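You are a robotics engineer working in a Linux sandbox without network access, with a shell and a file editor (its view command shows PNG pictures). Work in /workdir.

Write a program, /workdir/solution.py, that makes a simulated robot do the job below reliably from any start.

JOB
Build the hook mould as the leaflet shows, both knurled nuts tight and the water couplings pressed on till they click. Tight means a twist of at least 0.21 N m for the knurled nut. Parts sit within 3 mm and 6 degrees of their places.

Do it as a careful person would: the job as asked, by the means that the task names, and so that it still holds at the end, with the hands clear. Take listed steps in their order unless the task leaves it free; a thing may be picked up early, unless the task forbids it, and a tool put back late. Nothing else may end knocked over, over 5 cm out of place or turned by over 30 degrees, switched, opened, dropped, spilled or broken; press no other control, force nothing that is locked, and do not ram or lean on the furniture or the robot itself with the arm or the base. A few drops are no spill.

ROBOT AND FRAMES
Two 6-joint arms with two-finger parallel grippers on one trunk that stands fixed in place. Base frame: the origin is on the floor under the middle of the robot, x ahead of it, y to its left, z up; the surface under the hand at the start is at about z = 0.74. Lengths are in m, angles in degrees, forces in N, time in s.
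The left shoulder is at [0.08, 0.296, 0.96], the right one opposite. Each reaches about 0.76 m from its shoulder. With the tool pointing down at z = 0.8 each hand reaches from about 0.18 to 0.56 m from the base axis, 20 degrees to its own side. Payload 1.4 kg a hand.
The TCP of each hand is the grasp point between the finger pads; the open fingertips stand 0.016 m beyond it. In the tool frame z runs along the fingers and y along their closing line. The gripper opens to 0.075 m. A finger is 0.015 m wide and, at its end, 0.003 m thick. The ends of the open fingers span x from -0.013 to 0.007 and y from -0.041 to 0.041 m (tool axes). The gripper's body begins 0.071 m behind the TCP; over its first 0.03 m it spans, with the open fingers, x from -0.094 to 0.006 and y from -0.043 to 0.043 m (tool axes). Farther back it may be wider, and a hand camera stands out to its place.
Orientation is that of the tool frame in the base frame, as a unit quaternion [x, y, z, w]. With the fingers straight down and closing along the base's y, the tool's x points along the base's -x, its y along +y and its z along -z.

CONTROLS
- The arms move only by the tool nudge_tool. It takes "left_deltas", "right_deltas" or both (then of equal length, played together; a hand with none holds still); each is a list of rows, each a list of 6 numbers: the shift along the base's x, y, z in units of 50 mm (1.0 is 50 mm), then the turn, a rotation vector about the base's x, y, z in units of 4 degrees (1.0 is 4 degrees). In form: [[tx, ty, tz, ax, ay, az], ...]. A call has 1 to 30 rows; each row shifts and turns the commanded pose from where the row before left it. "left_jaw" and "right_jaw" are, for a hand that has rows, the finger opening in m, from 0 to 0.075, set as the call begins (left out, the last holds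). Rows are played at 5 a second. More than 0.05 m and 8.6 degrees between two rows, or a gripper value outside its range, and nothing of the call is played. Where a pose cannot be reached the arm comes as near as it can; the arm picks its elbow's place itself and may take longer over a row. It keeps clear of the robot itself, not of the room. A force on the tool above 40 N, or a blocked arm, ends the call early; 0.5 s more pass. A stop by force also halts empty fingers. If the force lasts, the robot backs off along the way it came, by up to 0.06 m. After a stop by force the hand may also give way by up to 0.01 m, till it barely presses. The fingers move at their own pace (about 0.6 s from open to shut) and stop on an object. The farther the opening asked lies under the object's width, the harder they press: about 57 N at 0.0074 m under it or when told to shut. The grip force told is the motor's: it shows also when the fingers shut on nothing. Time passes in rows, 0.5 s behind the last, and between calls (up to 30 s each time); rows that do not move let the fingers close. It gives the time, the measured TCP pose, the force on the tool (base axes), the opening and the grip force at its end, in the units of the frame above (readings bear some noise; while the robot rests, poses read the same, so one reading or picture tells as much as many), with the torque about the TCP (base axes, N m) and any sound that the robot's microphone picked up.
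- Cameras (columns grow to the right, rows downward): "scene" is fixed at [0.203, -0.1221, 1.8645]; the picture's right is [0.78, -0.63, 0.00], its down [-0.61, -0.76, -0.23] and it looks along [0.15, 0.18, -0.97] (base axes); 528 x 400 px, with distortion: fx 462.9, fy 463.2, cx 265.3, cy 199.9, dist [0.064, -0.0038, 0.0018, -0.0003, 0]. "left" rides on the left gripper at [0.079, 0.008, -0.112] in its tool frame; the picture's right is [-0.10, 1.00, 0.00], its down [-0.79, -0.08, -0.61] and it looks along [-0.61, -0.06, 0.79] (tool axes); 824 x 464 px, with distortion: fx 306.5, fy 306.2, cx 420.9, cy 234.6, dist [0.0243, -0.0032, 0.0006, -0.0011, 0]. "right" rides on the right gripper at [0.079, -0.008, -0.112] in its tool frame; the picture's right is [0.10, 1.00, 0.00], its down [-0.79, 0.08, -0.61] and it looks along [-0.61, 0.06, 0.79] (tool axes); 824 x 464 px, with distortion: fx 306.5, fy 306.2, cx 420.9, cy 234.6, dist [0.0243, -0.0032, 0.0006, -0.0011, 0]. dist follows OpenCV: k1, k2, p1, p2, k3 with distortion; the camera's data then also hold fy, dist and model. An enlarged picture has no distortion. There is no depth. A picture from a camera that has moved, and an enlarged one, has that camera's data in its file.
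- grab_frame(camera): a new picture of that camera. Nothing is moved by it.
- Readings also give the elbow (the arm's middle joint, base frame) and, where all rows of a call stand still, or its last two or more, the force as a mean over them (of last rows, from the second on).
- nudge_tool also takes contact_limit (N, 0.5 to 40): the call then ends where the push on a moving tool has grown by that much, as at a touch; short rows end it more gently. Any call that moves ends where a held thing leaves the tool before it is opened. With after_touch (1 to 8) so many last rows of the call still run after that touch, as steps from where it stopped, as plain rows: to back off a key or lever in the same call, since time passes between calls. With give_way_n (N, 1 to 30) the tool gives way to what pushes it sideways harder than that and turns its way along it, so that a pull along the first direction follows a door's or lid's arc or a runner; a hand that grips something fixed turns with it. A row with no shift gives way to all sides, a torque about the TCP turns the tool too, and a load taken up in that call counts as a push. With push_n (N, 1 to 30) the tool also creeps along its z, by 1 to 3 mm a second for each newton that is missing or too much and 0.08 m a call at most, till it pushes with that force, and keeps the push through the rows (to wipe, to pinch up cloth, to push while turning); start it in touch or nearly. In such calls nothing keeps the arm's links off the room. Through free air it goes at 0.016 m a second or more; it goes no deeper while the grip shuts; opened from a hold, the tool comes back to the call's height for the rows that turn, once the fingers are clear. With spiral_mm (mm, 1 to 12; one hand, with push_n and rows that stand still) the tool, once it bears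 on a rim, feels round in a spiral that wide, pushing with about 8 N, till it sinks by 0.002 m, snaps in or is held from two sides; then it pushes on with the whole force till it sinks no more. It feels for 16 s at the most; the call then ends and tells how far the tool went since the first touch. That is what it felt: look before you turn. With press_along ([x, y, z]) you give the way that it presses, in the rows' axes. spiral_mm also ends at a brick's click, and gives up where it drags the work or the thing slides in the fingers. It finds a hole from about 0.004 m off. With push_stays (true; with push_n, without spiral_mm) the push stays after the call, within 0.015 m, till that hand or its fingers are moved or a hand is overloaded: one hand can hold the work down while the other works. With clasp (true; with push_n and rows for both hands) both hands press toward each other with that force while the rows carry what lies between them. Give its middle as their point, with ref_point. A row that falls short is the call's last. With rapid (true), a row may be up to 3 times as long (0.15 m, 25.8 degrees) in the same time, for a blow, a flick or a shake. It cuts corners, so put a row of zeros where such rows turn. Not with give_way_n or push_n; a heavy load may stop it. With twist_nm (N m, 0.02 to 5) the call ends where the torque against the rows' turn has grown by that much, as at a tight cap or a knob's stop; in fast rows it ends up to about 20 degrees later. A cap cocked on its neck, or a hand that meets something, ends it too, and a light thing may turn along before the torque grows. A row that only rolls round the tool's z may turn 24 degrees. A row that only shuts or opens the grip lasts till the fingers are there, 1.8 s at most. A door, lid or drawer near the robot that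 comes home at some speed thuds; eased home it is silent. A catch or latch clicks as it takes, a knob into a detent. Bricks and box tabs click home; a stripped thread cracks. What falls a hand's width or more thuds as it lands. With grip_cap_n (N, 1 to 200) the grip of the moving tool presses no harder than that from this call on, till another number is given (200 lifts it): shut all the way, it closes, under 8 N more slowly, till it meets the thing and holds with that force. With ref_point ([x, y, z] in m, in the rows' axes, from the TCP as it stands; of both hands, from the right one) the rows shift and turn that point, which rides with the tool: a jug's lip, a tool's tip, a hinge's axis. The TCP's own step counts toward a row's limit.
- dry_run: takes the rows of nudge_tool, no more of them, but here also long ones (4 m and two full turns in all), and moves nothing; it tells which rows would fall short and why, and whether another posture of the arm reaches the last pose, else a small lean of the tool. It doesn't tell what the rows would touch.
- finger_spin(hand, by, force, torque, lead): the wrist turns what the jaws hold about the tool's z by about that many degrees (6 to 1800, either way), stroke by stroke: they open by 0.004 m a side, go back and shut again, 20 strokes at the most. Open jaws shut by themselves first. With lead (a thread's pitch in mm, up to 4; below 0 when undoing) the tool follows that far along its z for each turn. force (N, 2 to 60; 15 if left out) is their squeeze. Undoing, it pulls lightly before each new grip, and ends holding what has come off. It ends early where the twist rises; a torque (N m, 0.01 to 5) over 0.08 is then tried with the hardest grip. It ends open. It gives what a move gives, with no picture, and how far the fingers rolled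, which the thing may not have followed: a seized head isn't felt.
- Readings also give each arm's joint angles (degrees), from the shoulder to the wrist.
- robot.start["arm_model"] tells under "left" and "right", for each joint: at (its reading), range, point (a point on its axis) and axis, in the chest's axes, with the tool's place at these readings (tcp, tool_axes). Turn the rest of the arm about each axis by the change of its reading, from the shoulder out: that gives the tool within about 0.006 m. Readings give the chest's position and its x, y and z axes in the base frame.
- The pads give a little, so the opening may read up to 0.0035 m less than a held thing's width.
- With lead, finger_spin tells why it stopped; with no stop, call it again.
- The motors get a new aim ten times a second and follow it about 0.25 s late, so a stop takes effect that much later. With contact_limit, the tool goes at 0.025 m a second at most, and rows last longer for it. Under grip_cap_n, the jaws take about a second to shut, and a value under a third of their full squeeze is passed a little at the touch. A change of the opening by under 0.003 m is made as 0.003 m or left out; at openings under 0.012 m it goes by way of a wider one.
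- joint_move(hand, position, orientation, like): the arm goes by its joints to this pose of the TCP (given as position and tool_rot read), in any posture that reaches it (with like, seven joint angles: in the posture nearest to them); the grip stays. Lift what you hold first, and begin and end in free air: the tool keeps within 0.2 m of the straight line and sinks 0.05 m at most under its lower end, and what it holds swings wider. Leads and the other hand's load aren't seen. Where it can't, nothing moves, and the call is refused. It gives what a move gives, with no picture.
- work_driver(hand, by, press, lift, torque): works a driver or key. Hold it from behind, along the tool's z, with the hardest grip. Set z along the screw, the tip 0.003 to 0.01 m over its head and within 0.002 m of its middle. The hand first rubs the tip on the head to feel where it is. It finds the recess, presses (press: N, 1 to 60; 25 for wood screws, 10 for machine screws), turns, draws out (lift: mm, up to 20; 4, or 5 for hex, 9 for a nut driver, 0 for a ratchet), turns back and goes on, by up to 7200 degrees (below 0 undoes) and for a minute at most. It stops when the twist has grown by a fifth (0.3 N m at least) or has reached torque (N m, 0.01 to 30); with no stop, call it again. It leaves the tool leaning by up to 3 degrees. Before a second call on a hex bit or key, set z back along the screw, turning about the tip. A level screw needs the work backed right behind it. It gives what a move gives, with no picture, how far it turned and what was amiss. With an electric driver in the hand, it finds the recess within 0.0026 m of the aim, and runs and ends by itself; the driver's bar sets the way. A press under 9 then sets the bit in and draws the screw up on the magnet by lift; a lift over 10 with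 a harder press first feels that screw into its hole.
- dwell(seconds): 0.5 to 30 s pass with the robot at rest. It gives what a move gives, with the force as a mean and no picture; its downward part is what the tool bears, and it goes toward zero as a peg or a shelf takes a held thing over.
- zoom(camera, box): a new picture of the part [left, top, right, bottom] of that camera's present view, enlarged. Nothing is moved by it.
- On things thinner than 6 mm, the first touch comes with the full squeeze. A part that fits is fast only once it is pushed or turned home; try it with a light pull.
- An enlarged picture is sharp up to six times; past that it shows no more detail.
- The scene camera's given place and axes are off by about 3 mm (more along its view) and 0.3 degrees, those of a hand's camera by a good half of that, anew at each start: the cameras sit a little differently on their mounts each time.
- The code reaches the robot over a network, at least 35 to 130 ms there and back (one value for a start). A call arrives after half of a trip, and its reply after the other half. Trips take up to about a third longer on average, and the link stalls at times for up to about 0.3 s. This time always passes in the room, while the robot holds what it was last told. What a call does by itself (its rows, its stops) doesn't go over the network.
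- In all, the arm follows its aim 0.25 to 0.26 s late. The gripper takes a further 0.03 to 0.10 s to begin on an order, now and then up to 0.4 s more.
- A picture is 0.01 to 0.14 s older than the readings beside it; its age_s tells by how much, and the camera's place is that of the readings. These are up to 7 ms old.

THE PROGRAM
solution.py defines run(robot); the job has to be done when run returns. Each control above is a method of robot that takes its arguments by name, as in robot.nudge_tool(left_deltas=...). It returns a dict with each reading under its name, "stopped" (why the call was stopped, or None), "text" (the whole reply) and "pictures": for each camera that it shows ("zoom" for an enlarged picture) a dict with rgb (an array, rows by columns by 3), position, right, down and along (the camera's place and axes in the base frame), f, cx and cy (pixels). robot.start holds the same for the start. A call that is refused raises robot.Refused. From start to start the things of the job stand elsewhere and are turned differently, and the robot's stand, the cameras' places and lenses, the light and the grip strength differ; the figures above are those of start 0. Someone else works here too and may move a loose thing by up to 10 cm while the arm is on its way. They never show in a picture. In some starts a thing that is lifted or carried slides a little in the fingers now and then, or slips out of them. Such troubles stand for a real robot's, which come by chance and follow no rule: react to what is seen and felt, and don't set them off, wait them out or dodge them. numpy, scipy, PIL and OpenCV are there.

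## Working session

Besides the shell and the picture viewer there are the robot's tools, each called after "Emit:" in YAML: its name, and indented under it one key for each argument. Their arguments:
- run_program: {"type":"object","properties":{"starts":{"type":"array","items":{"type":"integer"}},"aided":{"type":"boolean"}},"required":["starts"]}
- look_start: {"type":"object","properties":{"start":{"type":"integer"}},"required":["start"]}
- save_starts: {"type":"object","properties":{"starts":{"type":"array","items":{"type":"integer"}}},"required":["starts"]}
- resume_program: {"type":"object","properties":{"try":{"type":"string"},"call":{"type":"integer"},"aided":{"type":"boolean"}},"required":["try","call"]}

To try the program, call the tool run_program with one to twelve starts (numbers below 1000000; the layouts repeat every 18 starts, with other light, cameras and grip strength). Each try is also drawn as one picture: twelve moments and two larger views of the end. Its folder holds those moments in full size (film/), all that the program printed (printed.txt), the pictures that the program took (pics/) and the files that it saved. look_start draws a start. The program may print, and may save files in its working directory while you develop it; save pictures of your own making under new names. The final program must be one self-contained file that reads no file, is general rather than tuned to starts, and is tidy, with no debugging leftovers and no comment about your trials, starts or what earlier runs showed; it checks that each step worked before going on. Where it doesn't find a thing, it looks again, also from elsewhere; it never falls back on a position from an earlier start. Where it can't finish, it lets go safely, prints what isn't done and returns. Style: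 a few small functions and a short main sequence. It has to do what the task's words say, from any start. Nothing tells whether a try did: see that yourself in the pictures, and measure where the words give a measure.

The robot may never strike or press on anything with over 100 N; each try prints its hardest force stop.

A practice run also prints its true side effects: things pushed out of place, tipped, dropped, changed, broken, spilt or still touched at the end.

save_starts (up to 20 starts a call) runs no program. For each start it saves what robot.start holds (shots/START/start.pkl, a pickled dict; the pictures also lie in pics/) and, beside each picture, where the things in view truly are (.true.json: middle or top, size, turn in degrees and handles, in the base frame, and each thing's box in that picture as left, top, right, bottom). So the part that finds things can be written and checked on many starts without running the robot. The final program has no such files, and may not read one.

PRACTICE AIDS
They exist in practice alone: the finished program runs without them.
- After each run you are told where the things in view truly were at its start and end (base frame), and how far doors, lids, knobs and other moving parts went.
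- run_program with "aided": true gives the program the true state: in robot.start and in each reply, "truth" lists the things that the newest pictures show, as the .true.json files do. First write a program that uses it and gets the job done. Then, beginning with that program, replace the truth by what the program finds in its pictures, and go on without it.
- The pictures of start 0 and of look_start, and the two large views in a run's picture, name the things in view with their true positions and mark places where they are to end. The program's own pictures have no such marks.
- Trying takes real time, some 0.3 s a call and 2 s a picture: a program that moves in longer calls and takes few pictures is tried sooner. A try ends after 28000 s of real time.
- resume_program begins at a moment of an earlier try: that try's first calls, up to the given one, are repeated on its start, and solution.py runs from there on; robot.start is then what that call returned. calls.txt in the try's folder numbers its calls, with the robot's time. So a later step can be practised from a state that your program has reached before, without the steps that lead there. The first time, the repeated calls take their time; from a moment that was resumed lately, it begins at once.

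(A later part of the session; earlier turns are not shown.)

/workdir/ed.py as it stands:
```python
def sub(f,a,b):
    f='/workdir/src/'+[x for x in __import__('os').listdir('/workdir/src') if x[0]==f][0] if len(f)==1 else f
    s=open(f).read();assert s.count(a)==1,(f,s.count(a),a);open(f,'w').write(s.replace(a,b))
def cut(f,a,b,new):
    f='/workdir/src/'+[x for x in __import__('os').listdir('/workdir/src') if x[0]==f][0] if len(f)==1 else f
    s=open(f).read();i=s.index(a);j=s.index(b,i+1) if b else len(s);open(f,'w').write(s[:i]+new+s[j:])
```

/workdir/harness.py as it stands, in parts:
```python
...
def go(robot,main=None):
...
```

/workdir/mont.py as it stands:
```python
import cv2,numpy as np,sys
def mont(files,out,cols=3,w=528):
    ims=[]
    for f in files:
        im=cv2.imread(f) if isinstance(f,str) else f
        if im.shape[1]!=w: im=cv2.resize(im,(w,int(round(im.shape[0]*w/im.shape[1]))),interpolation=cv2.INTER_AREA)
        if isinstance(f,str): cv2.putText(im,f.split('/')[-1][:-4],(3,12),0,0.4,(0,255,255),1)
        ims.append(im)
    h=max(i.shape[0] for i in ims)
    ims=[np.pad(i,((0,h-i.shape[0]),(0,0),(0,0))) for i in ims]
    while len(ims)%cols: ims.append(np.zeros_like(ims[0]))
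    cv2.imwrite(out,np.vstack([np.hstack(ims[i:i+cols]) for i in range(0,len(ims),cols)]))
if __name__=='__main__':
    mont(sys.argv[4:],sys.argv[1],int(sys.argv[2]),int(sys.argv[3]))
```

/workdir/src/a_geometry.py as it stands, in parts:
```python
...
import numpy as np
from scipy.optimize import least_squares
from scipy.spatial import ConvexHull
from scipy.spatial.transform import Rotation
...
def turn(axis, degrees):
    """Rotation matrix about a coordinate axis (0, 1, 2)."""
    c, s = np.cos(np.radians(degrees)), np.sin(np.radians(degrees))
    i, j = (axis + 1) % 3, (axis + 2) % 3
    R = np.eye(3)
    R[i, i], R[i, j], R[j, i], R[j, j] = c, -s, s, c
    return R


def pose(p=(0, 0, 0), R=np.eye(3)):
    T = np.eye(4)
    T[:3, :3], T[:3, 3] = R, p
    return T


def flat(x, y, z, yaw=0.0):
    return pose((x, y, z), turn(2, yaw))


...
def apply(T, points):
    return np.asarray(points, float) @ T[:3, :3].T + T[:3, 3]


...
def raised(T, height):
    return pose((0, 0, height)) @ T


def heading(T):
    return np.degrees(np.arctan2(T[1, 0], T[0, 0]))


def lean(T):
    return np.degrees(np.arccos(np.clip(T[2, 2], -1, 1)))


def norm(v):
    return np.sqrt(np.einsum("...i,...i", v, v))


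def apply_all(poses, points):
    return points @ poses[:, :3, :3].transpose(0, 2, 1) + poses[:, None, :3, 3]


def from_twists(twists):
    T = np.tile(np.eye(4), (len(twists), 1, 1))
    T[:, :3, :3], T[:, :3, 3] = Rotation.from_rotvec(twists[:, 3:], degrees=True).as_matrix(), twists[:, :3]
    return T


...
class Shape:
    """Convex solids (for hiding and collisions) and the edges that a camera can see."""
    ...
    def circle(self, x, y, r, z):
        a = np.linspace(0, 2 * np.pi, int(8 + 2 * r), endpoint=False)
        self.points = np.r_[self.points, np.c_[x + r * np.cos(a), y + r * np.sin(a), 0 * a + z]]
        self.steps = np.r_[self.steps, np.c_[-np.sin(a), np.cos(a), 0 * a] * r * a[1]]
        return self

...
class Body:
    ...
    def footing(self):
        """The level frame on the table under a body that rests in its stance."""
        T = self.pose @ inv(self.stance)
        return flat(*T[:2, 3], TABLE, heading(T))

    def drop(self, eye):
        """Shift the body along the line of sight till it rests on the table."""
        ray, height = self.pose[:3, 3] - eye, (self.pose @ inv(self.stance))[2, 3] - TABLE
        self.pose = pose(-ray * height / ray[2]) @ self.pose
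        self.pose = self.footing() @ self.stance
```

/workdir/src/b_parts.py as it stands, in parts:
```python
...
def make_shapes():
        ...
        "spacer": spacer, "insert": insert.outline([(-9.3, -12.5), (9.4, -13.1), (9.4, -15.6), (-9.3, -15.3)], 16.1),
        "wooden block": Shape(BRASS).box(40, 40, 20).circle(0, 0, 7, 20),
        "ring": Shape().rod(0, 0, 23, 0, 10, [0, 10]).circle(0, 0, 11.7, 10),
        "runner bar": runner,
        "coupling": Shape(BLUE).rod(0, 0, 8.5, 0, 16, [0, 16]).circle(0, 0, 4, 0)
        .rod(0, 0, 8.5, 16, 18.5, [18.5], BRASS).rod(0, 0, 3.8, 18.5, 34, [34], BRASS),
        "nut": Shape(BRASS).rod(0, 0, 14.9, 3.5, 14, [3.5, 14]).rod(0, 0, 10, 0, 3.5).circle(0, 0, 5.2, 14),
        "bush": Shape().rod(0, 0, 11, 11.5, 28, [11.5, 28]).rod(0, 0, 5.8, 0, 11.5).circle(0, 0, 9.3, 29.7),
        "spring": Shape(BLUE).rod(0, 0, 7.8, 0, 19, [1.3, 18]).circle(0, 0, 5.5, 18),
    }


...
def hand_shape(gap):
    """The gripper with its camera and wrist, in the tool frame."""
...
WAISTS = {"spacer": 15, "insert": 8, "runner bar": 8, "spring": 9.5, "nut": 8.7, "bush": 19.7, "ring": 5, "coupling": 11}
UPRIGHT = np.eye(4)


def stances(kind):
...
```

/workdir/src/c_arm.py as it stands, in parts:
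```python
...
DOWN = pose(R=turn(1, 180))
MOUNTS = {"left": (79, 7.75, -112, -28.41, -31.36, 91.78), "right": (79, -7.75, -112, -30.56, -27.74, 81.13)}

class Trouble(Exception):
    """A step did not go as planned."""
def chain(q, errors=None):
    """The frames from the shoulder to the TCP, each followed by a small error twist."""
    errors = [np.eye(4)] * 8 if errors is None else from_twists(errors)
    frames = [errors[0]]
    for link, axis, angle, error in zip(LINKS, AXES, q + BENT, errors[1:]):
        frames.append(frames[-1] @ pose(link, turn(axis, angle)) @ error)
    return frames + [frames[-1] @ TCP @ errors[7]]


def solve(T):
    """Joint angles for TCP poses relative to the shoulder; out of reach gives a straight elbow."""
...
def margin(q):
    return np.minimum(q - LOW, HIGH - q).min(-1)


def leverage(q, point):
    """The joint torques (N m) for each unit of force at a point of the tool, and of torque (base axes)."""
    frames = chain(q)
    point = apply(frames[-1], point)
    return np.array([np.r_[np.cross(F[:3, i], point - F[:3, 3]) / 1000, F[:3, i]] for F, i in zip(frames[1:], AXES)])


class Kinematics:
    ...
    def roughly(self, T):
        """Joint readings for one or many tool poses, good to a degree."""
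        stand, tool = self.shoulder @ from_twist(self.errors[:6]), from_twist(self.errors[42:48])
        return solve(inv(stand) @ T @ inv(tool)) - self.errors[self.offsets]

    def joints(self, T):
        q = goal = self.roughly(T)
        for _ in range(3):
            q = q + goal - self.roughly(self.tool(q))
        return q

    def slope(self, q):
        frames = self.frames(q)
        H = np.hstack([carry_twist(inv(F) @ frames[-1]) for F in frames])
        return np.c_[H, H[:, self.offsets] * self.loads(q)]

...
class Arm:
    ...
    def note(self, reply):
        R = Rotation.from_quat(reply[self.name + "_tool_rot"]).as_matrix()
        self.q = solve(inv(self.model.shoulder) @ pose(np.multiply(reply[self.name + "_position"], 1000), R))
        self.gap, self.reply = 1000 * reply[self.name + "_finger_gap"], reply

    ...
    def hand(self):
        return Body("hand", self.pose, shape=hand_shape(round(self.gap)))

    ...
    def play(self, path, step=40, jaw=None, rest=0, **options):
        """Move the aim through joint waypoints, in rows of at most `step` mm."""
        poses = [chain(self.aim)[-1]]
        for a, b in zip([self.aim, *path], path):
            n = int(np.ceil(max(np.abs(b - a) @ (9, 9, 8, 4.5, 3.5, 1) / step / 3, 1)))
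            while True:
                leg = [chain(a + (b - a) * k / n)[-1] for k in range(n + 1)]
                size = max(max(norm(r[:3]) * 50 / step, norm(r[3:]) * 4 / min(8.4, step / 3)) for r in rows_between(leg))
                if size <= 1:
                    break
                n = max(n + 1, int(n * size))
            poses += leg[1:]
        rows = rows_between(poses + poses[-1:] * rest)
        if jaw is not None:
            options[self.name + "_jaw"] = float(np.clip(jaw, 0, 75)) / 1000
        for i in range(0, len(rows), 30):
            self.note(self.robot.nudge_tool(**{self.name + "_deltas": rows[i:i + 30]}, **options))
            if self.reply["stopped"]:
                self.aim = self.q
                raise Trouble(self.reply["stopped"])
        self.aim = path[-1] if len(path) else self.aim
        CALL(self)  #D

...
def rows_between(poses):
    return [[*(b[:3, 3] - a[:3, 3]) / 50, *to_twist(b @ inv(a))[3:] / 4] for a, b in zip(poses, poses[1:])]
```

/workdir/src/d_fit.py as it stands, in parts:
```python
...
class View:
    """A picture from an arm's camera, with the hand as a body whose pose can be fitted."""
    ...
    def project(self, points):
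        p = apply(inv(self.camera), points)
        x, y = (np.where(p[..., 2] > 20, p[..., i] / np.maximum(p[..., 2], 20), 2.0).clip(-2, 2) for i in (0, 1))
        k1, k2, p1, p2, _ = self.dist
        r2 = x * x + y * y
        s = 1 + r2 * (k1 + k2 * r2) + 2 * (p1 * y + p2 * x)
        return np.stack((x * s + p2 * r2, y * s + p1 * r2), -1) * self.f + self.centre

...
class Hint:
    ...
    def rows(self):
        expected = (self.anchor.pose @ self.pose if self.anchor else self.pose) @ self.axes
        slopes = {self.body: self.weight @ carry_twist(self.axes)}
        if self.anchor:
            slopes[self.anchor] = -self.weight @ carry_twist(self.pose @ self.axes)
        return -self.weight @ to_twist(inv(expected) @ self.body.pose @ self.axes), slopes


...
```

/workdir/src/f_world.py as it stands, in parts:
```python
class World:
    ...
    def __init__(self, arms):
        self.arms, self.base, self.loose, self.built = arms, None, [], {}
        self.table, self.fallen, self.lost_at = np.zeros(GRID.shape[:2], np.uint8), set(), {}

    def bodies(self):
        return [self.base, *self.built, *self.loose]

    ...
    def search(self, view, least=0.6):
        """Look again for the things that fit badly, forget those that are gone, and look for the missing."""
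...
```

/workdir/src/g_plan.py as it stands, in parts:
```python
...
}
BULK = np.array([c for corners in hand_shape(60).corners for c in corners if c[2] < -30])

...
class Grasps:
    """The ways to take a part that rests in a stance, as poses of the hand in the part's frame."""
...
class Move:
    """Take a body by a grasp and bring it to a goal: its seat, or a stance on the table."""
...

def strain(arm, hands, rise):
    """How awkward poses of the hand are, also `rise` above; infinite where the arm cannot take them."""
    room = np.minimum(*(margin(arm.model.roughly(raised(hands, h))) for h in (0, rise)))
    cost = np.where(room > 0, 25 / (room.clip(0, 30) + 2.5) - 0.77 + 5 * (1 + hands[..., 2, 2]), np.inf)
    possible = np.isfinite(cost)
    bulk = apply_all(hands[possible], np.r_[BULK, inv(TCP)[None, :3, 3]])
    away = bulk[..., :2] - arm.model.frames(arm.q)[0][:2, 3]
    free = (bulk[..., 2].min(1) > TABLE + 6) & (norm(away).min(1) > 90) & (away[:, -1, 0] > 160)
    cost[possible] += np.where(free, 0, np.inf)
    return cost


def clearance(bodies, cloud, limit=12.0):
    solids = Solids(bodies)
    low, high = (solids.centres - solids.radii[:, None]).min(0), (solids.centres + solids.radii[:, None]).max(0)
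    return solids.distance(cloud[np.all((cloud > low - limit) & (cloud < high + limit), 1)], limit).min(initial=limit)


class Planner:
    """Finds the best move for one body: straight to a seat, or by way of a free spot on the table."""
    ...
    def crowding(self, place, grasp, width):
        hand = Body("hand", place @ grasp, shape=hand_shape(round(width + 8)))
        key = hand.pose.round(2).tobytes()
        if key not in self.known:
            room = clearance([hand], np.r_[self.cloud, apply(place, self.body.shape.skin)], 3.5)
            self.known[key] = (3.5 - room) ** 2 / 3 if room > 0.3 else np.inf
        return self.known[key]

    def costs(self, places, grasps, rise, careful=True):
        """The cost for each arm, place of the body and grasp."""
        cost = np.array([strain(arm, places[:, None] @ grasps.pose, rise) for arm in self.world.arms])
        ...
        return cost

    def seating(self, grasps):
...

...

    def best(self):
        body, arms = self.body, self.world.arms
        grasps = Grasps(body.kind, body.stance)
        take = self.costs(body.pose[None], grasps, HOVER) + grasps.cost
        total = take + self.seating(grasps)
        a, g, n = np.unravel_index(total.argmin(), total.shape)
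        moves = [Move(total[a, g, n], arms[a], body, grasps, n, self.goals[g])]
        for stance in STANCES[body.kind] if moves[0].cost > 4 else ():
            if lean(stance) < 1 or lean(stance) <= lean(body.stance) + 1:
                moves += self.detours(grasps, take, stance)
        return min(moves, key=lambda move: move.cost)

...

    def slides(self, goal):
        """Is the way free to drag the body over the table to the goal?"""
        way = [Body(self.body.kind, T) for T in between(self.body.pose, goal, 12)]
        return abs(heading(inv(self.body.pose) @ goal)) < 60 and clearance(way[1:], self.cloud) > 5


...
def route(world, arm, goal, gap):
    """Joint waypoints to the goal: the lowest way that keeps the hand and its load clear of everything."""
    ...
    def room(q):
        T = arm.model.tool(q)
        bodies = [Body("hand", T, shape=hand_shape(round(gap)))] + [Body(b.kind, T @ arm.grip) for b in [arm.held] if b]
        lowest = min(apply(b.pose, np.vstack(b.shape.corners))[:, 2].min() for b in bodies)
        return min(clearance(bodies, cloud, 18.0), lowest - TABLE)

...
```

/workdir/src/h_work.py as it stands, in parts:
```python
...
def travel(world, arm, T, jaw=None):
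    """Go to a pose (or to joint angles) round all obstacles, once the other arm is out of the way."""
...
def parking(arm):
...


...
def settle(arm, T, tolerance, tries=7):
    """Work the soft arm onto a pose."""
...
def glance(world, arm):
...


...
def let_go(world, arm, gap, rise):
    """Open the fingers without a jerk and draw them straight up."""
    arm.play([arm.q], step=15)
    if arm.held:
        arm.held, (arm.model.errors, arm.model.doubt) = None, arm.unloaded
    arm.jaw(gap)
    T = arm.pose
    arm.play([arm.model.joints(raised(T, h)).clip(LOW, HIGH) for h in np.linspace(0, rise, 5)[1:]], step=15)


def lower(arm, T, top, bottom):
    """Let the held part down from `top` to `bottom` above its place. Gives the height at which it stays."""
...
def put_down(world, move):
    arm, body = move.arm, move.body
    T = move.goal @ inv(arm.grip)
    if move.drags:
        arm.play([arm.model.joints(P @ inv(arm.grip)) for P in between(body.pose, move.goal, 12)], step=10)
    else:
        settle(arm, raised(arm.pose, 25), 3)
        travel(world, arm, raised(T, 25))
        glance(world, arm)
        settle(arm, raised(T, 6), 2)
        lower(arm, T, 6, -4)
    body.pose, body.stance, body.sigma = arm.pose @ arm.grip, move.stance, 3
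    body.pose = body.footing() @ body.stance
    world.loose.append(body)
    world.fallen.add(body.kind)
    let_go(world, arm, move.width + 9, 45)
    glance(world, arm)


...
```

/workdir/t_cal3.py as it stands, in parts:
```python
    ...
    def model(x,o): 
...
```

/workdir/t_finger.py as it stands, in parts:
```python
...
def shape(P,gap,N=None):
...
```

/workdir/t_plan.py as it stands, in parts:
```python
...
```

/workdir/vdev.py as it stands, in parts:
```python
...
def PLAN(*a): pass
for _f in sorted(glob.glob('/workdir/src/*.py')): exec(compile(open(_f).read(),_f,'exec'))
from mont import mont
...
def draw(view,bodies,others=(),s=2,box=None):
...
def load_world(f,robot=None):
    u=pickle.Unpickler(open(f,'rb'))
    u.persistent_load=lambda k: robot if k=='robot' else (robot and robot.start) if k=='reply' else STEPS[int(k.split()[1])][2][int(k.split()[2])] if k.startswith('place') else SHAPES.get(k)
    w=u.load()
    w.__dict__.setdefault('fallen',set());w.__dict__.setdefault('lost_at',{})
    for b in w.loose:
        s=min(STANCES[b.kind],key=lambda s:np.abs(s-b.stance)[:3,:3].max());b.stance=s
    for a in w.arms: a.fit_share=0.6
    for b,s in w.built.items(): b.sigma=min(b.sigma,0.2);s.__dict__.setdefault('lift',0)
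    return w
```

View /workdir/tmp/z.png

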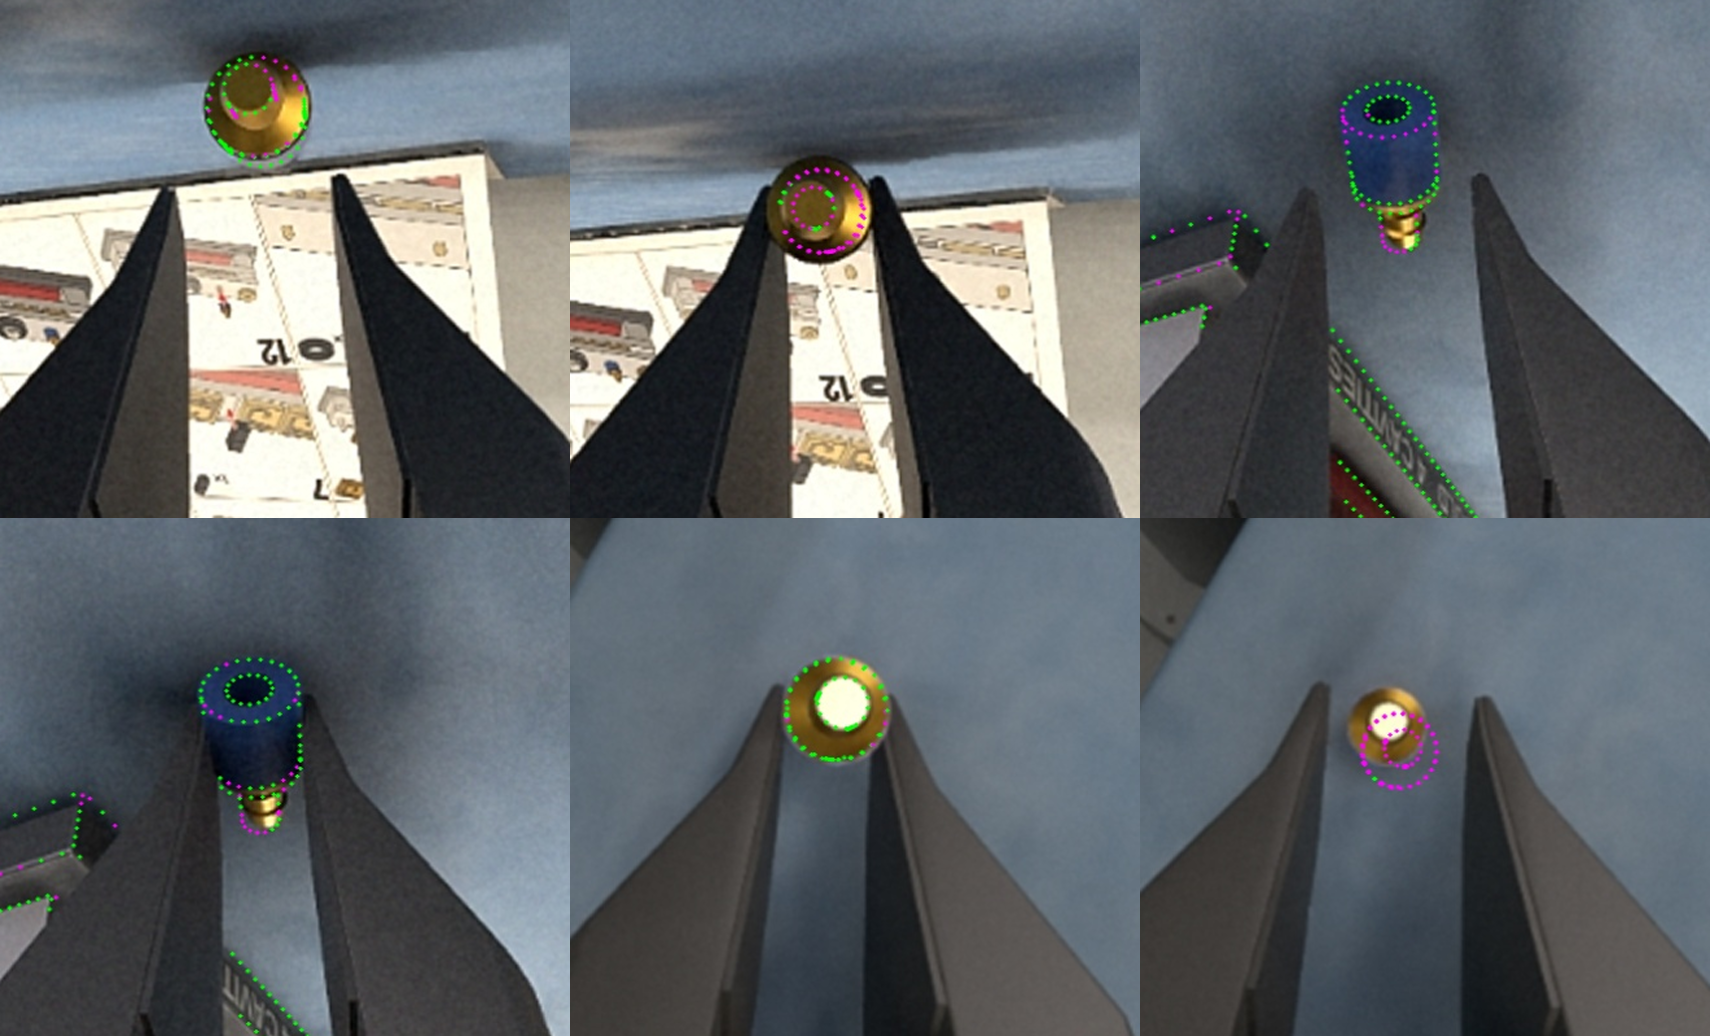

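```bash
cd /workdir && python - <<'E'
from ed import *
# vectorised turn / pose / chain
sub('a','''    R = np.eye(3)
    R[i, i], R[i, j], R[j, i], R[j, j] = c, -s, s, c
    return R''','''    R = np.zeros(c.shape + (3, 3))
    R[..., axis, axis], R[..., i, i], R[..., i, j], R[..., j, i], R[..., j, j] = 1, c, -s, s, c
    return R''')
sub('a','''    T = np.eye(4)
    T[:3, :3], T[:3, 3] = R, p
    return T''','''    T = np.zeros(R.shape[:-2] + (4, 4))
    T[..., :3, :3], T[..., :3, 3], T[..., 3, 3] = R, p, 1
    return T''')
sub('a','''    T = np.tile(np.eye(4), (len(twists), 1, 1))
    T[:, :3, :3], T[:, :3, 3] = Rotation.from_rotvec(twists[:, 3:], degrees=True).as_matrix(), twists[:, :3]
    return T''','''    return pose(twists[:, :3], Rotation.from_rotvec(twists[:, 3:], degrees=True).as_matrix())''')
sub('a','from scipy.optimize import least_squares\n','')
sub('a','''        self.pose = pose(-ray * height / ray[2]) @ self.pose
''','''        self.pose = pose(-ray * height * ray[2] / (ray[2] ** 2 + 0.05 * ray @ ray)) @ self.pose
''')
sub('b','Shape(BLUE).rod(0, 0, 7.8, 0, 19, [1.3, 18]).circle(0, 0, 5.5, 18)','Shape(BLUE).rod(0, 0, 7.8, 1.2, 18.8, [1.2, 18.8]).circle(0, 0, 5.5, 18.8)')
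sub('c','zip(LINKS, AXES, q + BENT, errors[1:])','zip(LINKS, AXES, (q + BENT).T, errors[1:])')
sub('c','''def leverage(q, point):''','''def elbow_room(q):
    """How far the hand keeps from the robot's own trunk and shoulder."""
    points = apply(chain(q)[-1], HAND_POINTS)
    return np.minimum(np.maximum(points[..., 0] - 114, points[..., 2] + 66), norm(points[..., :2]) - 96).min(-1)


def leverage(q, point):''')
sub('c','''MOUNTS =''','''HAND_POINTS = np.array([c for corners in hand_shape(60).corners for c in corners if c[2] < -60 or c[2] > 0])
MOUNTS =''')
sub('a','''    return np.asarray(points, float) @ T[:3, :3].T + T[:3, 3]
''','''    """Points moved by one pose, or by each of many."""
    return np.asarray(points, float) @ T[..., :3, :3].swapaxes(-1, -2) + (T[:, None, :3, 3] if T.ndim > 2 else T[:3, 3])
''')
cut('a','def apply_all','def from_twists','')
import re,glob
for f in glob.glob('/workdir/src/*.py'):
    s=open(f).read();open(f,'w').write(s.replace('apply_all(','apply('))
sub('c','''        poses = [chain(self.aim)[-1]]
''','''        poses, path = [chain(self.aim)[-1]], [q.clip(LOW, HIGH) for q in path]
''')
sub('c','''                leg = [chain(a + (b - a) * k / n)[-1] for k in range(n + 1)]
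''','''                leg = list(chain(np.linspace(a, b, n + 1))[-1])
''')
sub('c','''        for i in range(0, len(rows), 30):
            self.note(self.robot.nudge_tool(**{self.name + "_deltas": rows[i:i + 30]}, **options))
            if self.reply["stopped"]:
                self.aim = self.q
                raise Trouble(self.reply["stopped"])
        self.aim = path[-1] if len(path) else self.aim
''','''        self.aim = path[-1] if path else self.aim
        for i in range(0, len(rows), 30):
            self.note(self.robot.nudge_tool(**{self.name + "_deltas": rows[i:i + 30]}, **options))
            if self.reply["stopped"] or "short by" in self.reply["text"]:
                self.aim = self.q
            if self.reply["stopped"]:
                raise Trouble(self.reply["stopped"])
''')
# planner
cut('g','def strain(','def clearance(','''def strain(arm, hands, rise):
    """How awkward poses of the hand are, also `rise` above; infinite where the arm cannot take them."""
    q = arm.model.roughly(hands)
    room = np.minimum(margin(q), margin(arm.model.roughly(raised(hands, rise))))
    cost = np.where(room > 0, 25 / (room.clip(0, 30) + 2.5) - 0.77 + 5 * (1 + hands[..., 2, 2]), np.inf)
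    possible = np.isfinite(cost)
    free = np.minimum(elbow_room(q[possible]), 20)
    clear = (apply(hands[possible], BULK)[..., 2].min(1) > TABLE + 6) & (free > 0)
    cost[possible] += np.where(clear, 2 - free / 10, np.inf)
    return cost


''')
sub('g','BULK = np.array([c for corners in hand_shape(60).corners for c in corners if c[2] < -30])','BULK = HAND_POINTS[HAND_POINTS[:, 2] < 0]')
cut('g','    def best(self):','    def slides(','''    @functools.cache
    def prospects(self, stance):
        """For the body in a stance: its grasps, the work that follows each, free spots and the work left from each."""
        kind, stance = self.body.kind, STANCES[self.body.kind][stance]
        grasps, spots = Grasps(kind, stance), self.spots(stance)
        then = self.seating(grasps).min(1, keepdims=True)
        for k, other in enumerate(STANCES[kind]):
            if lean(other) < lean(stance) - 1:
                *_, places, left = self.prospects(k)
                put = 3 + self.costs(places, grasps, HOVER, False) + left[:, None]
                then = np.minimum(then, put.min(1, keepdims=True, initial=np.inf))
        later = 30 + norm(spots[:, :2, 3] - self.goals[0, :2, 3]) / 50 + lean(stance) / 6
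        left = (self.costs(spots, grasps, HOVER, False) + grasps.cost + then).min((0, 2))
        return grasps, grasps.cost + then, later, spots, np.minimum(left, later)

    def best(self):
        body, arms = self.body, self.world.arms
        grasps = Grasps(body.kind, body.stance)
        take = self.costs(body.pose[None], grasps, HOVER) + grasps.cost
        for arm, T in self.world.failures:
            take[arms.index(arm)] += 2 * (np.sum((body.pose @ grasps.pose * T)[:, :3, :3], (1, 2)) > 2.8)
        total = take + self.seating(grasps)
        a, g, n = np.unravel_index(total.argmin(), total.shape)
        moves = [Move(total[a, g, n], arms[a], body, grasps, n, self.goals[g])]
        for k, stance in enumerate(STANCES[body.kind] if moves[0].cost > 4 else ()):
            if stance is body.stance or lean(stance) < lean(body.stance) - 1:
                moves += self.detours(grasps, take, k)
        return min(moves, key=lambda move: move.cost)

    def detours(self, grasps, take, k):
        """The best few moves that set the body down in its k-th stance."""
        (again, then, later, spots, left), stance, moves = self.prospects(k), STANCES[self.body.kind][k], []
        shift = norm(spots[:, :2, 3] - self.body.pose[:2, 3])[:, None] * np.where(grasps.drags, 0.03, 0.002)
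        total = (take + self.costs(spots, grasps, HOVER, False) + shift).min((0, 2)) + left
        for i in np.argsort(total)[:60]:
            if not np.isfinite(total[i]) or len(moves) == 3:
                break
            first = take + self.costs(spots[i:i + 1], grasps, HOVER) + shift[i]
            if not self.slides(spots[i]):
                first[..., grasps.drags] = np.inf
            rest = min((self.costs(spots[i:i + 1], again, HOVER) + then).min(), later[i])
            a, _, n = np.unravel_index(first.argmin(), first.shape)
            if np.isfinite(first.min()):
                moves.append(Move(3 + first.min() + rest, self.world.arms[a], self.body, grasps, n, spots[i], stance))
        return moves

''')
sub('g','''        return min(clearance(bodies, cloud, 18.0), lowest - TABLE)''','''        return min(clearance(bodies, cloud, 18.0), lowest - TABLE, elbow_room(q) + 10)''')
sub('f','''set(), {}
''','''set(), {}
        self.failures = []
''')
sub('/workdir/vdev.py',"w.__dict__.setdefault('fallen',set());","w.__dict__.setdefault('failures',[]);w.__dict__.setdefault('fallen',set());")
sub('h','''    arm.play([arm.model.joints(raised(T, h)).clip(LOW, HIGH) for h in''','''    arm.play([arm.model.joints(raised(T, h)) for h in''')
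sub('h','''        lower(arm, T, 6, -4)
''','''        lower(arm, T, 6, -12)
''')
E
cat > tmp/fix.py <<'E'
E
sed -i 's/w=load_world(f.tmp\/world{i}.pkl.)/w=load_world(f"tmp\/world{i}.pkl")/' t_plan.py; (timeout 550 python t_plan.py 0 1 2 3 4 5 6 7 8 & timeout 550 python t_plan.py 9 10 11 12 13 14 15 16 17; wait)
```

```text
0 17s spaL0/10 spaL2/10 ejeL1/10 sprL0/0 sprR1/0 pocL1/20 insL0/0 insR1/10 insL2/10 insR4/0> insL1/0 runL1/10 covR2/20 nutL-0/0 nutR2/20 busL1/20 rinR2/20 couL6/50> couL-0/0 couL7/40> couL0/0
1 23s spaR0/10 spaL1/10 ejeL5/30h sprL2/10 sprR6/40 pocL11/40h insR1/10 insR1/20 insL1/20 insL16/55> insR1/10 runR12/55> runR1/10 covR12/20D>h covR1/20 nutR0/0 nutL5/40 busR1/10 rinR1/10 couL7/50> couL1/10 couL9/0> couL7/40> couR0/10
2 13s spaR0/10 spaL2/20 ejeR7/40h sprR0/0 sprR2/20 pocL5/10> pocR1/10 insR1/10 insR1/10 insR1/10 insL3/30 runR1/0 covR2/20 nutR0/0 nutL2/20 busR1/0 rinR3/30 couL7/50> couR0/0 couL8/40> couR1/10
3 23s spaL0/0 spaR0/0 ejeR1/10 sprR1/0 sprR4/10 pocL0/10 insL0/10 insR1/10 insR4/10 insR12/10> insR0/0 runL1/0 covR0/10 nutL0/0 nutR0/10 busR2/20 rinR0/10 couL9/10> couL7/50> couL0/0 couR10/10> couL7/40> couR0/0
4 14s spaR3/30 spaL4/30 ejeL10/50h sprL0/0 sprL2/20 pocL4/30 insL1/0 insL1/10 insL1/0 insL4/0 runL1/10 covR7/30> covL2/20 nutL0/0 nutR2/20 busR4/0> busL1/10 rinR4/0> rinL1/10 couL9/0> couL6/40> couL0/0
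9 24s spaL0/10 spaR1/10 ejeR4/30 sprR0/0 sprL5/40 pocL1/20 insR1/10 insR2/20 insL4/20 insL5/20> insL1/0 runL2/10 covR1/10 nutR0/0 nutL0/0 busL2/20 rinR1/10 couL9/0> couL6/40> couL0/0 couL10/0> couL7/50> couR0/0
10 20s spaL1/20 spaR3/30 ejeR8/40h sprR2/20 sprL12/55 pocL11/40h insR1/10 insR2/10 insL2/20 insL7/10> insR3/10 runL6/0> runR3/20 covR2/10 nutR1/0 nutL1/20 busR1/20 rinR2/20 couL8/50> couR1/0 couR8/50> couL2/20
11 16s spaL0/10 spaR5/40 ejeR5/20> ejeR1/0 sprR0/0 sprR1/20 pocL2/20 insR0/10 insR1/20 insL1/10 insR3/20 runR1/10 covR0/0 nutR0/0 nutR2/20 busL2/20 rinR0/10 couL8/40> couR-0/0 couL10/20> couL7/40> couL1/10
12 19s spaL0/0 spaR1/0 ejeL4/20h sprL0/0 sprL1/20 pocL0/0 insL0/0 insL0/10 insR1/10 insL1/10 runL0/0 covR1/20 nutR0/0 nutL1/10 busR1/0 rinR1/10 couL9/0> couL6/50> couL0/0 couL9/0> couL6/40> couL0/0
13 17s spaR0/10 spaL1/10 ejeL7/40h sprR5/30 sprL8/50> sprL1/0 pocL9/20h insL1/0 insR1/10 insL2/10 insL2/20 runL2/10 covR2/20 nutR0/0 nutL1/10 busL1/10 rinR1/10 couL7/50> couL1/10 couL7/55> couR0/0
14 8s spaR1/10 spaL1/10 ejeL7/40h sprL0/0 sprR1/0 pocL5/40 insL1/10 insL1/10 insL2/10 insR4/0 runR2/20 covR2/20 nutR0/0 nutL0/10 busR1/10 rinR1/10 couL6/50> couL0/0
15 32s spaR0/10 spaL1/10 ejeR5/30h sprR0/0 sprL1/0 pocL1/20 insR1/10 insL2/20 insL2/20 insR4/10> insR1/10 runR1/10 covR13/20D>h covR0/10 nutR1/10 nutL3/30 busR0/0 rinR0/10 couL7/50> couL0/0 couL54/10> couL9/0> couL7/55> couR0/10
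16 15s spaL0/10 spaL4/0> spaR0/10 ejeL4/20h sprR0/0 sprL1/0 pocL1/20 insR0/10 insR2/10 insR3/30 insL3/10 runR1/10 covR1/10 nutR0/0 nutL0/0 busR1/0 rinR1/10 couL6/40> couL0/0 couL7/50> couR0/0Traceback (most recent call last):
  File "/workdir/t_plan.py", line 8, in <module>
    m,seat=choose(w,seats);b=m.body
           ~~~~~~^^^^^^^^^
  File "/workdir/src/h_work.py", line 335, in choose
    raise Trouble(f"there is no way to take the {move.body.kind}")
vdev.Trouble: there is no way to take the coupling
Traceback (most recent call last):
  File "/workdir/t_plan.py", line 8, in <module>
    m,seat=choose(w,seats);b=m.body
           ~~~~~~^^^^^^^^^
  File "/workdir/src/h_work.py", line 335, in choose
    raise Trouble(f"there is no way to take the {move.body.kind}")
vdev.Trouble: there is no way to take the insert
```

```bash
cd /workdir && cat > tmp/t1.py <<'E'
import sys;sys.path.insert(0,'/workdir')
from vdev import *
for L,kind in ((5,'coupling'),(17,'insert')):
    w=load_world(f'tmp/world{L}.pkl')
    for b in w.loose:
        if b.kind!=kind: continue
        g=Grasps(kind,b.stance);H=b.pose@g.pose;P=Planner(w,b,[b.pose],20)
        c=P.costs(b.pose[None],g,HOVER)
        print(L,b.pose[:2,3],heading(b.footing()),np.isfinite(c).sum((1,2)))
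        if not np.isfinite(c).any():
            for a in w.arms:
                q=a.model.roughly(H);m=np.minimum(margin(q),margin(a.model.roughly(raised(H,HOVER))));e=elbow_room(q);bz=apply(H,BULK)[...,2].min(1)-TABLE
                s=np.minimum(np.minimum(m,e/2),bz-6)
                for i in np.argsort(-s)[:5]: print(a.name,round(180-lean(H[i])),q[i].round(),round(m[i]),round(e[i]),round(bz[i]),P.crowding(b.pose,g.pose[i],g.width[i]),g.cost[i])
            print([(x.kind,(x.pose[:2,3]-b.pose[:2,3]).round()) for x in w.bodies() if norm(x.pose[:2,3]-b.pose[:2,3])<170])
E
python tmp/t1.py
```

```text
5 [305.68 294.39] 153.65508688790626 [4 0]
5 [209.73 194.6 ] -46.8895828312664 [2 2]
17 [522.71 209.5 ] 1.9116288292965777 [59  1]
17 [ 505.1  -266.92] 94.99097001277927 [ 0 65]
17 [239.22 115.04] 87.75452681135845 [34 17]
17 [ 204.9  -438.78] 35.58464918100093 [0 0]
left 40 [ -71.   93.   14.   48.   32. -134.] -16 -44 15 inf 6.0
left 55 [-73.  91.  14.  36.  41.  36.] -12 -45 10 0.0 6.0
left 20 [-79.  86.  14.  80.  19.  85.] -12 -45 86 0.0 6.0
left 50 [-74.  89.  14.  42.  37.  38.] -12 -47 24 0.0 6.0
left 30 [ -72.   90.   14.   57.   24. -132.] -14 -48 36 0.0 6.0
right 40 [-18.  47. 118.  52.  21. -29.] 27 -1 15 inf 6.0
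right 30 [-21.  37. 126.  43.  18. -34.] 34 -2 36 0.0 6.0
right 10 [-28.  20. 142.  26.   8. -44.] 33 -2 75 0.0 6.0
right 20 [-24.  29. 135.  34.  13. -39.] 40 -2 56 0.0 6.0
right 40 [-10.  42. 128.  42.  28. -39.] 35 -9 17 inf 0.0
[('spacer', array([149.,  25.])), ('ring', array([24., 88.])), ('nut', array([153., -63.])), ('insert', array([0., 0.]))]
```

```bash
cd /workdir && python t_body.py 2>&1 | grep -v "^joint\|^the arm" | tail -60 | cut -c1-200; cat runs/034_start3/printed.txt | head -5; ls runs/034_start3; cat solution.py
```

```text
[157. -13. 859.] [  94.  -22. -140.] [ 264.  -26. 1002.] [-58.  40. 103.  20. -11. -31.]
[ 83.  -9. 960.] [  94.   22. -140.] [ 223.    3. 1060.] [-61.  24. 113.  42.  -0. -75.]
[162.   5. 862.] [-94. -58. -54.] [245.  98. 986.] [-47.  26. 135.   1.  36.  61.]
[153.   8. 901.] [  94.  -22. -116.] [257. 114. 975.] [ 43.  28. 136.  14. -20.  97.]
[140.  13. 895.] [-94.  58. -75.] [ 216.   23. 1060.] [ 61.  21. 119.  41.  -0. -63.]
[ -23.   24. 1047.] [  94.  -22. -140.] [  68.    8. 1229.] [88.  4. 98. 84. 40. 99.]
[159.  33. 862.] [-94.  58. -54.] [201. 162. 981.] [ 44.  17. 153. -18. -30. -43.]
[153.  36. 895.] [  8.  58. -75.] [ 225.    7. 1060.] [ 61.  24. 114.  42.  -0. -10.]
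[162.  42. 918.] [   5.   38. -210.] [242.  60. 987.] [ -53.   30.  128.   38.  -37. -115.]
[162.  46. 859.] [  94.   22. -140.] [ 271.   57. 1002.] [ 49.  30. 121.  12.  12.  35.]
[142.  65. 960.] [  94.   22. -140.] [ 233.  -41. 1060.] [ 63.  32. 100.  47.   0.   5.]
[160.  71. 858.] [-94. -58. -75.] [ 230.   60. 1033.] [-55.  20. 127.  46. -15.  45.]
[163.  85. 835.] [-94.  58. -75.] [ 238.  100. 1000.] [ 48.  22. 136.  22.  -0. -71.]
[110.  99. 901.] [  94.   22. -116.] [269.  75. 973.] [-47.  33. 126.  34.  15. -49.]
[153. 106. 859.] [  94.  -22. -140.] [ 211.   28. 1001.] [-61.  29. 124.   7.   1.   4.]
[164. 112. 813.] [  8. -58. -54.] [246.  14. 972.] [-57.  38. 117.  43.  -8.  24.]
[132. 117. 900.] [  94.   22. -140.] [ 239.   28. 1000.] [ 57.  31. 120.  29.   0.   8.]
[162. 125. 843.] [-94.  58. -54.] [ 240.  190. 1005.] [ 31.  12. 149.  14. -20. -77.]
[ 35. 133. 938.] [-94.  58. -75.] [  99.  106. 1112.] [ 79. -11. 140.  68.  11. -31.]
[109. 143. 900.] [  94.   22. -140.] [ 237.   88. 1000.] [ 50.  23. 133.  23.   0.  18.]
[ 95. 161. 960.] [  94.   22. -140.] [ 230.  196. 1060.] [-31.  -3. 147.  36.  -0. -55.]
[ 53. 170. 919.] [  94.   22. -140.] [ 165.  167. 1064.] [-52. -11. 153.  26. -16. -53.]
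[157. 183. 867.] [  94.  -22. -140.] [ 208.  214. 1034.] [-30.  -3. 156. -11. -13. -16.]
[111. 187. 900.] [  94.  -22. -140.] [ 236.  124. 1000.] [-45.  19. 140.  20.  -0.  -9.]
[ 94. 194. 900.] [  94.  -22. -140.] [ 232.  178. 1000.] [-35.  13. 149.  17.  -0. -20.]
[ 113.  207. 1041.] [  94.  -22. -116.] [ 238.  310. 1113.] [ -3. -16. 143.  66. -15.  47.]
[162. 214. 835.] [  8.  58. -75.] [ 229.  175. 1000.] [ 37.  13. 150.  17.  -0. -42.]
[140. 217. 960.] [  94.   22. -140.] [ 234.  114. 1060.] [ 47.   9. 135.  37.  -0. -10.]
[105. 225. 900.] [  94.   22. -140.] [ 241.  256. 1000.] [-14.   9. 155.  15.  -0. -35.]
[168. 245. 835.] [-94. -58. -75.] [ 238.  277. 1000.] [ -7.   8. 157.  15.   0.  99.]
[152. 257. 859.] [  94.  -22. -140.] [ 244.  224. 1001.] [-23.  11. 152.  -3.   3.   8.]
[162. 263. 859.] [  94.  -22. -140.] [ 260.  265. 1001.] [-10.  12. 151.  -3.   1.   1.]
[143. 277. 807.] [  94.  -22. -140.] [182. 252. 974.] [-22.  11. 169. -38.  12.  15.]
[156. 290. 888.] [  8. -58. -75.] [ 209.  285. 1065.] [ -6. -16. 156.  34.  19.  72.]
[138. 316. 961.] [  94.  -22. -116.] [ 312.  323. 1031.] [ -5.  14. 138.  49.  -2.   5.]
[ 88. 341. 947.] [  94.   22. -140.] [ 119.  289. 1119.] [ 11. -53. 157.  45. -26. -36.]
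[146. 352. 867.] [  94.  -22. -140.] [ 188.  306. 1039.] [  3. -16. 164.   2.  27.  38.]
[154. 369. 807.] [  94.   22. -140.] [205. 341. 978.] [-16.  12. 164. -29. -25. -33.]
[(np.float64(33.11657574140996), (140, 250, 0), np.float64(1.7098336606743907), np.float64(98.75209393115071), np.float64(-163.464718869644)), (np.float64(33.39375059305084), (145, 250, 0), np.float64
envelope
z\y  [-180 -140 -100  -60  -20   20   60  100  140  180  220  260  300  340  380  420]
740 [267 210 176 189 165 163 159 155 157 182 158 191 180 205 206 999]
765 [247 171 172 171 174 169 168 164 166 171 166 165 178 205 177 190]
790 [228 157 168 159 171 167 169 169 172 159 163 153 171 172 163 182]
815 [201 173 171 162 171 167 169 166 172 168 171 167 175 181 189 999]
840 [171 191 173 174 157 164 170 163 172 173 167 161 173 166 166 999]
865 [188 188 103  97  93  93  86  88  87 103  94 113 152 104 122 264]
890 [188 163 103  87  93  80  73  73  73  70  93 103 149 104 122 264]
915 [201  91 -19 -27  35 105 102  69 -28 -20  89  96 172 106 153 176]
940 [253  78 -34 -43  28 105  31  56 -43 -35  76 111 134  97 124 999]
965 [230 132  47  38  28   9   0  39  -3  -9  78 111 114 133 207 999]
990 [999 128  32  23  40   3  -7 -11  23 -17  87 111 107 126 216 999]
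1015 [999 205 100 121   8   1  44  63  25  26  25 179 144 152 193 999]
1040 [999  -8 133 -23  -6 -13  17  70 -23  26 -10 121  98 131 153 179]
1065 [999 103 119  45  75  -3  -8  -7  76  -4  15 117  30 131 158 179]
1090 [999 100 124  58  37 -11 -16 -15  70 -11   7 113  26  62 155 190]
1115 [999 999  59 100  43  59  66  44  33  23  23  32  59  90 160 999]
1140 [999 191 999 158  18  59   7 108  33  23  23  32  59  90 236 999]
[(np.int64(186), (175, 890, 110, 60, 90), np.int64(1), np.int64(178)), (np.int64(195), (175, 890, 110, 100, 90), np.int64(1), np.int64(187)), (np.int64(195), (175, 910, 110, 60, 90), np.int64(0), np.i
0 [139.  35. 903.] [-94. -58. -54.] [ 218.  101. 1064.] [-52.   8. 134.  28.  17.  60.]
calls.txt
dry.pkl
film
film.png
pics
printed.txt
solution.py
import sys
sys.path.insert(0,'/workdir')
import harness,vdev
def run(robot): harness.go(robot)
```

```bash
cd /workdir && cat > solution.py <<'E'
import sys
sys.path.insert(0,'/workdir')
import harness,vdev,re,pickle
from vdev import *
def main(w):
    R=harness.R;L=w.arms[0]
    w.arms[1].play(route(w,w.arms[1],parking(w.arms[1]),70))
    L.play([parking(L)],jaw=50)
    for y in (100,300,380,420,460,500,560):
        for yaw in (0,90,180,-90):
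            T0=chain(L.aim)[-1];T=inv(L.model.shoulder)@flat(330,y,765,yaw)@DOWN
            q=solve(T)
            if margin(q)<0: continue
            poses=[chain(x)[-1] for x in np.linspace(L.aim,q,5)]+[pose((-8*k,0,0))@T for k in range(1,26)]
            t=R.dry_run(left_deltas=rows_between(poses))['text'];m=re.search(r'\(row (\d+): ([^;]*)',t)
            if m:
                k=int(m[1]);P=apply(L.model.shoulder@poses[k],HAND_POINTS);i=P[:,0].argmin()
                print(y,yaw,k,m[2][:40],'tcp x',330-8*(k-4),P[i].round(),HAND_POINTS[i],solve(poses[k]).round())
            else: print(y,yaw,'free')
    for b in [b for b in w.loose if b.kind=='coupling'][:1]:
        for d in (0,90):
            yaw=heading(b.footing())+d
            hands=np.array([pose(b.pose[:3,3],turn(2,yaw+f)@turn(1,180+t))@pose((0,0,-30)) for f in (0,180) for t in (20,30,38)])
            c=strain(L,hands,10);T=hands[c.argmin()];print(c)
            travel(w,L,raised(T,25),jaw=70);settle(L,raised(T,15),2);b.sigma=3
            v=glance(w,L);u=v.project(apply(b.pose,(0,0,17)))
            box=[int(u[0]-70),int(u[1]-55),int(u[0]+70),int(u[1]+55)]
            z=View(R.zoom(camera='left',box=box)['pictures']['zoom'],L);z.hand.pose=v.hand.pose
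            cv2.imwrite(f'zoom{d}.png',draw(z,[b],[z.hand],1));pickle.dump((z.rgb,z.f,z.centre,z.camera,b.pose),open(f'zoom{d}.pkl','wb'))
def run(robot): harness.go(robot,main)
E
echo runs/033_start0/w_1156.pkl > tmp/resume.txt
```

```text
(no output)
```

Emit:
resume_program:
  try: "033_start0"
  call: 1156
  aided: true

```text
start 0: the program ran to its end; ended at 1906 s after 29 calls; force stops 0; side effects: none; picture: runs/035_start0/film.png
truly, at the start (base frame, m): mould base middle [0.41, 0.09, 0.789], turned -90.0 degrees; spacer block middle [0.553, 0.272, 0.755], turned -82.0 degrees; return spring middle [0.323, 0.286, 0.75], turned 169.0 degrees; spacer block middle [0.257, -0.043, 0.755], turned -83.0 degrees; return spring middle [0.36, -0.1, 0.75], turned 154.0 degrees; ejector plate middle [0.536, 0.145, 0.767], turned 124.0 degrees; pocket plate middle [0.561, 0.487, 0.748], turned 45.0 degrees; cavity insert middle [0.254, 0.304, 0.748], turned 38.0 degrees; cavity insert middle [0.38, 0.305, 0.748], turned 118.0 degrees; cavity insert middle [0.423, -0.173, 0.748], turned -179.0 degrees; cavity insert middle [0.296, -0.221, 0.748], turned -155.0 degrees; runner bar middle [0.299, 0.178, 0.748], turned 143.0 degrees; cover plate middle [0.502, -0.186, 0.751], turned -91.0 degrees; sprue bush middle [0.239, 0.085, 0.755], turned 87.0 degrees; locating ring middle [0.375, -0.343, 0.745], turned -124.0 degrees; knurled nut middle [0.347, 0.475, 0.747], turned -21.0 degrees
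truly, at the end (base frame, m): mould base middle [0.41, 0.09, 0.789], turned -90.0 degrees; spacer block middle [0.41, -0.016, 0.771], turned -90.0 degrees; spacer block middle [0.41, 0.196, 0.771], turned -90.0 degrees; ejector plate middle [0.41, 0.09, 0.783], turned 90.0 degrees; pocket plate middle [0.41, 0.09, 0.794], turned -90.0 degrees; cavity insert middle [0.41, 0.159, 0.804], turned 90.0 degrees; cover plate middle [0.41, 0.09, 0.823], turned -90.0 degrees; sprue bush middle [0.409, 0.091, 0.829], turned -175.0 degrees; locating ring middle [0.409, 0.091, 0.829], turned -1.0 degrees; knurled nut middle [0.41, 0.196, 0.831], turned 5.0 degrees; water coupling middle [0.47, 0.259, 0.749], turned 169.0 degrees; knurled nut middle [0.41, -0.016, 0.831], turned -125.0 degrees; water coupling middle [0.316, 0.408, 0.749], turned 81.0 degrees; bush holder middle [0.3, 0.05, 0.749], turned -90.0 degrees
100 0 24 the arm would meet the robot's body tcp x 170 [ 76.  78. 905.] [  94.  -22. -140.] [-52.  19. 139.  22.  -0. -52.]
100 -90 19 the arm would meet the robot's body tcp x 210 [152.   6. 840.] [-94. -58. -75.] [-58.  24. 131.  25.   0.  32.]
300 0 20 the arm would meet the robot's body tcp x 202 [108. 278. 905.] [  94.  -22. -140.] [  0.   8. 155.  17.  -0.   0.]
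300 90 19 the arm would meet the robot's body tcp x 210 [152. 394. 840.] [-94.  58. -75.] [ 16.   2. 162.  16.  -0. -74.]
300 -90 19 the arm would meet the robot's body tcp x 210 [152. 206. 840.] [-94. -58. -75.] [-16.   2. 162.  16.   0.  74.]
380 0 22 the arm would meet the robot's body tcp x 186 [ 92. 358. 905.] [  94.  -22. -140.] [ 25.   8. 154.  17.   0.  25.]
380 90 19 the arm would meet the robot's body tcp x 210 [152. 474. 840.] [-94.  58. -75.] [ 40.   9. 153.  18.  -0. -50.]
380 -90 19 the arm would meet the robot's body tcp x 210 [152. 286. 840.] [-94. -58. -75.] [ 13.   2. 162.  16.   0. 103.]
420 0 24 the arm would meet the robot's body tcp x 170 [ 76. 398. 905.] [  94.  -22. -140.] [ 38.   9. 153.  18.   0.  38.]
420 90 19 the arm would meet the robot's body tcp x 210 [152. 514. 840.] [-94.  58. -75.] [ 48.  14. 146.  20.  -0. -42.]
420 -90 19 the arm would meet the robot's body tcp x 210 [152. 326. 840.] [-94. -58. -75.] [ 27.   5. 159.  16.   0. 117.]
460 0 24 the arm would meet the robot's body tcp x 170 [ 76. 438. 905.] [  94.  -22. -140.] [ 46.  14. 147.  20.   0.  46.]
460 90 free
460 -90 11 joint 6 at its end (1 is at the shoulder tcp x 274 [216. 366. 840.] [-94. -58. -75.] [ 28.  17. 141.  21.   0. 118.]
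500 0 free
500 90 free
560 0 free
560 90 free
[0.3  0.67 1.2  0.38 0.67 1.06]
[ inf  inf  inf 0.3  1.03 2.34]
```

```bash
cd /workdir && python - <<'E'
from ed import *
cut('c','def elbow_room','def leverage','')
sub('c','''    def slope(self, q):''','''    def room(self, q):
        """How far the hand keeps from the robot's own stand and shoulder."""
        points = apply(self.shoulder @ chain(q)[-1], HAND_POINTS)
        stand = np.max((points * (1, 0, 1) + np.abs(points) * (0, 1, 0)) - (168, 455, 894), -1)
        return np.minimum(stand, norm(points[..., :2] - self.shoulder[:2, 3]) - 96).min(-1)

    def slope(self, q):''')
sub('g','elbow_room(q[possible])','arm.model.room(q[possible])')
sub('g','elbow_room(q) + 10','arm.model.room(q) + 10')
E
python mont.py tmp/z.png 2 840 runs/035_start0/zoom0.png runs/035_start0/zoom90.png
```

```text
(no output)
```

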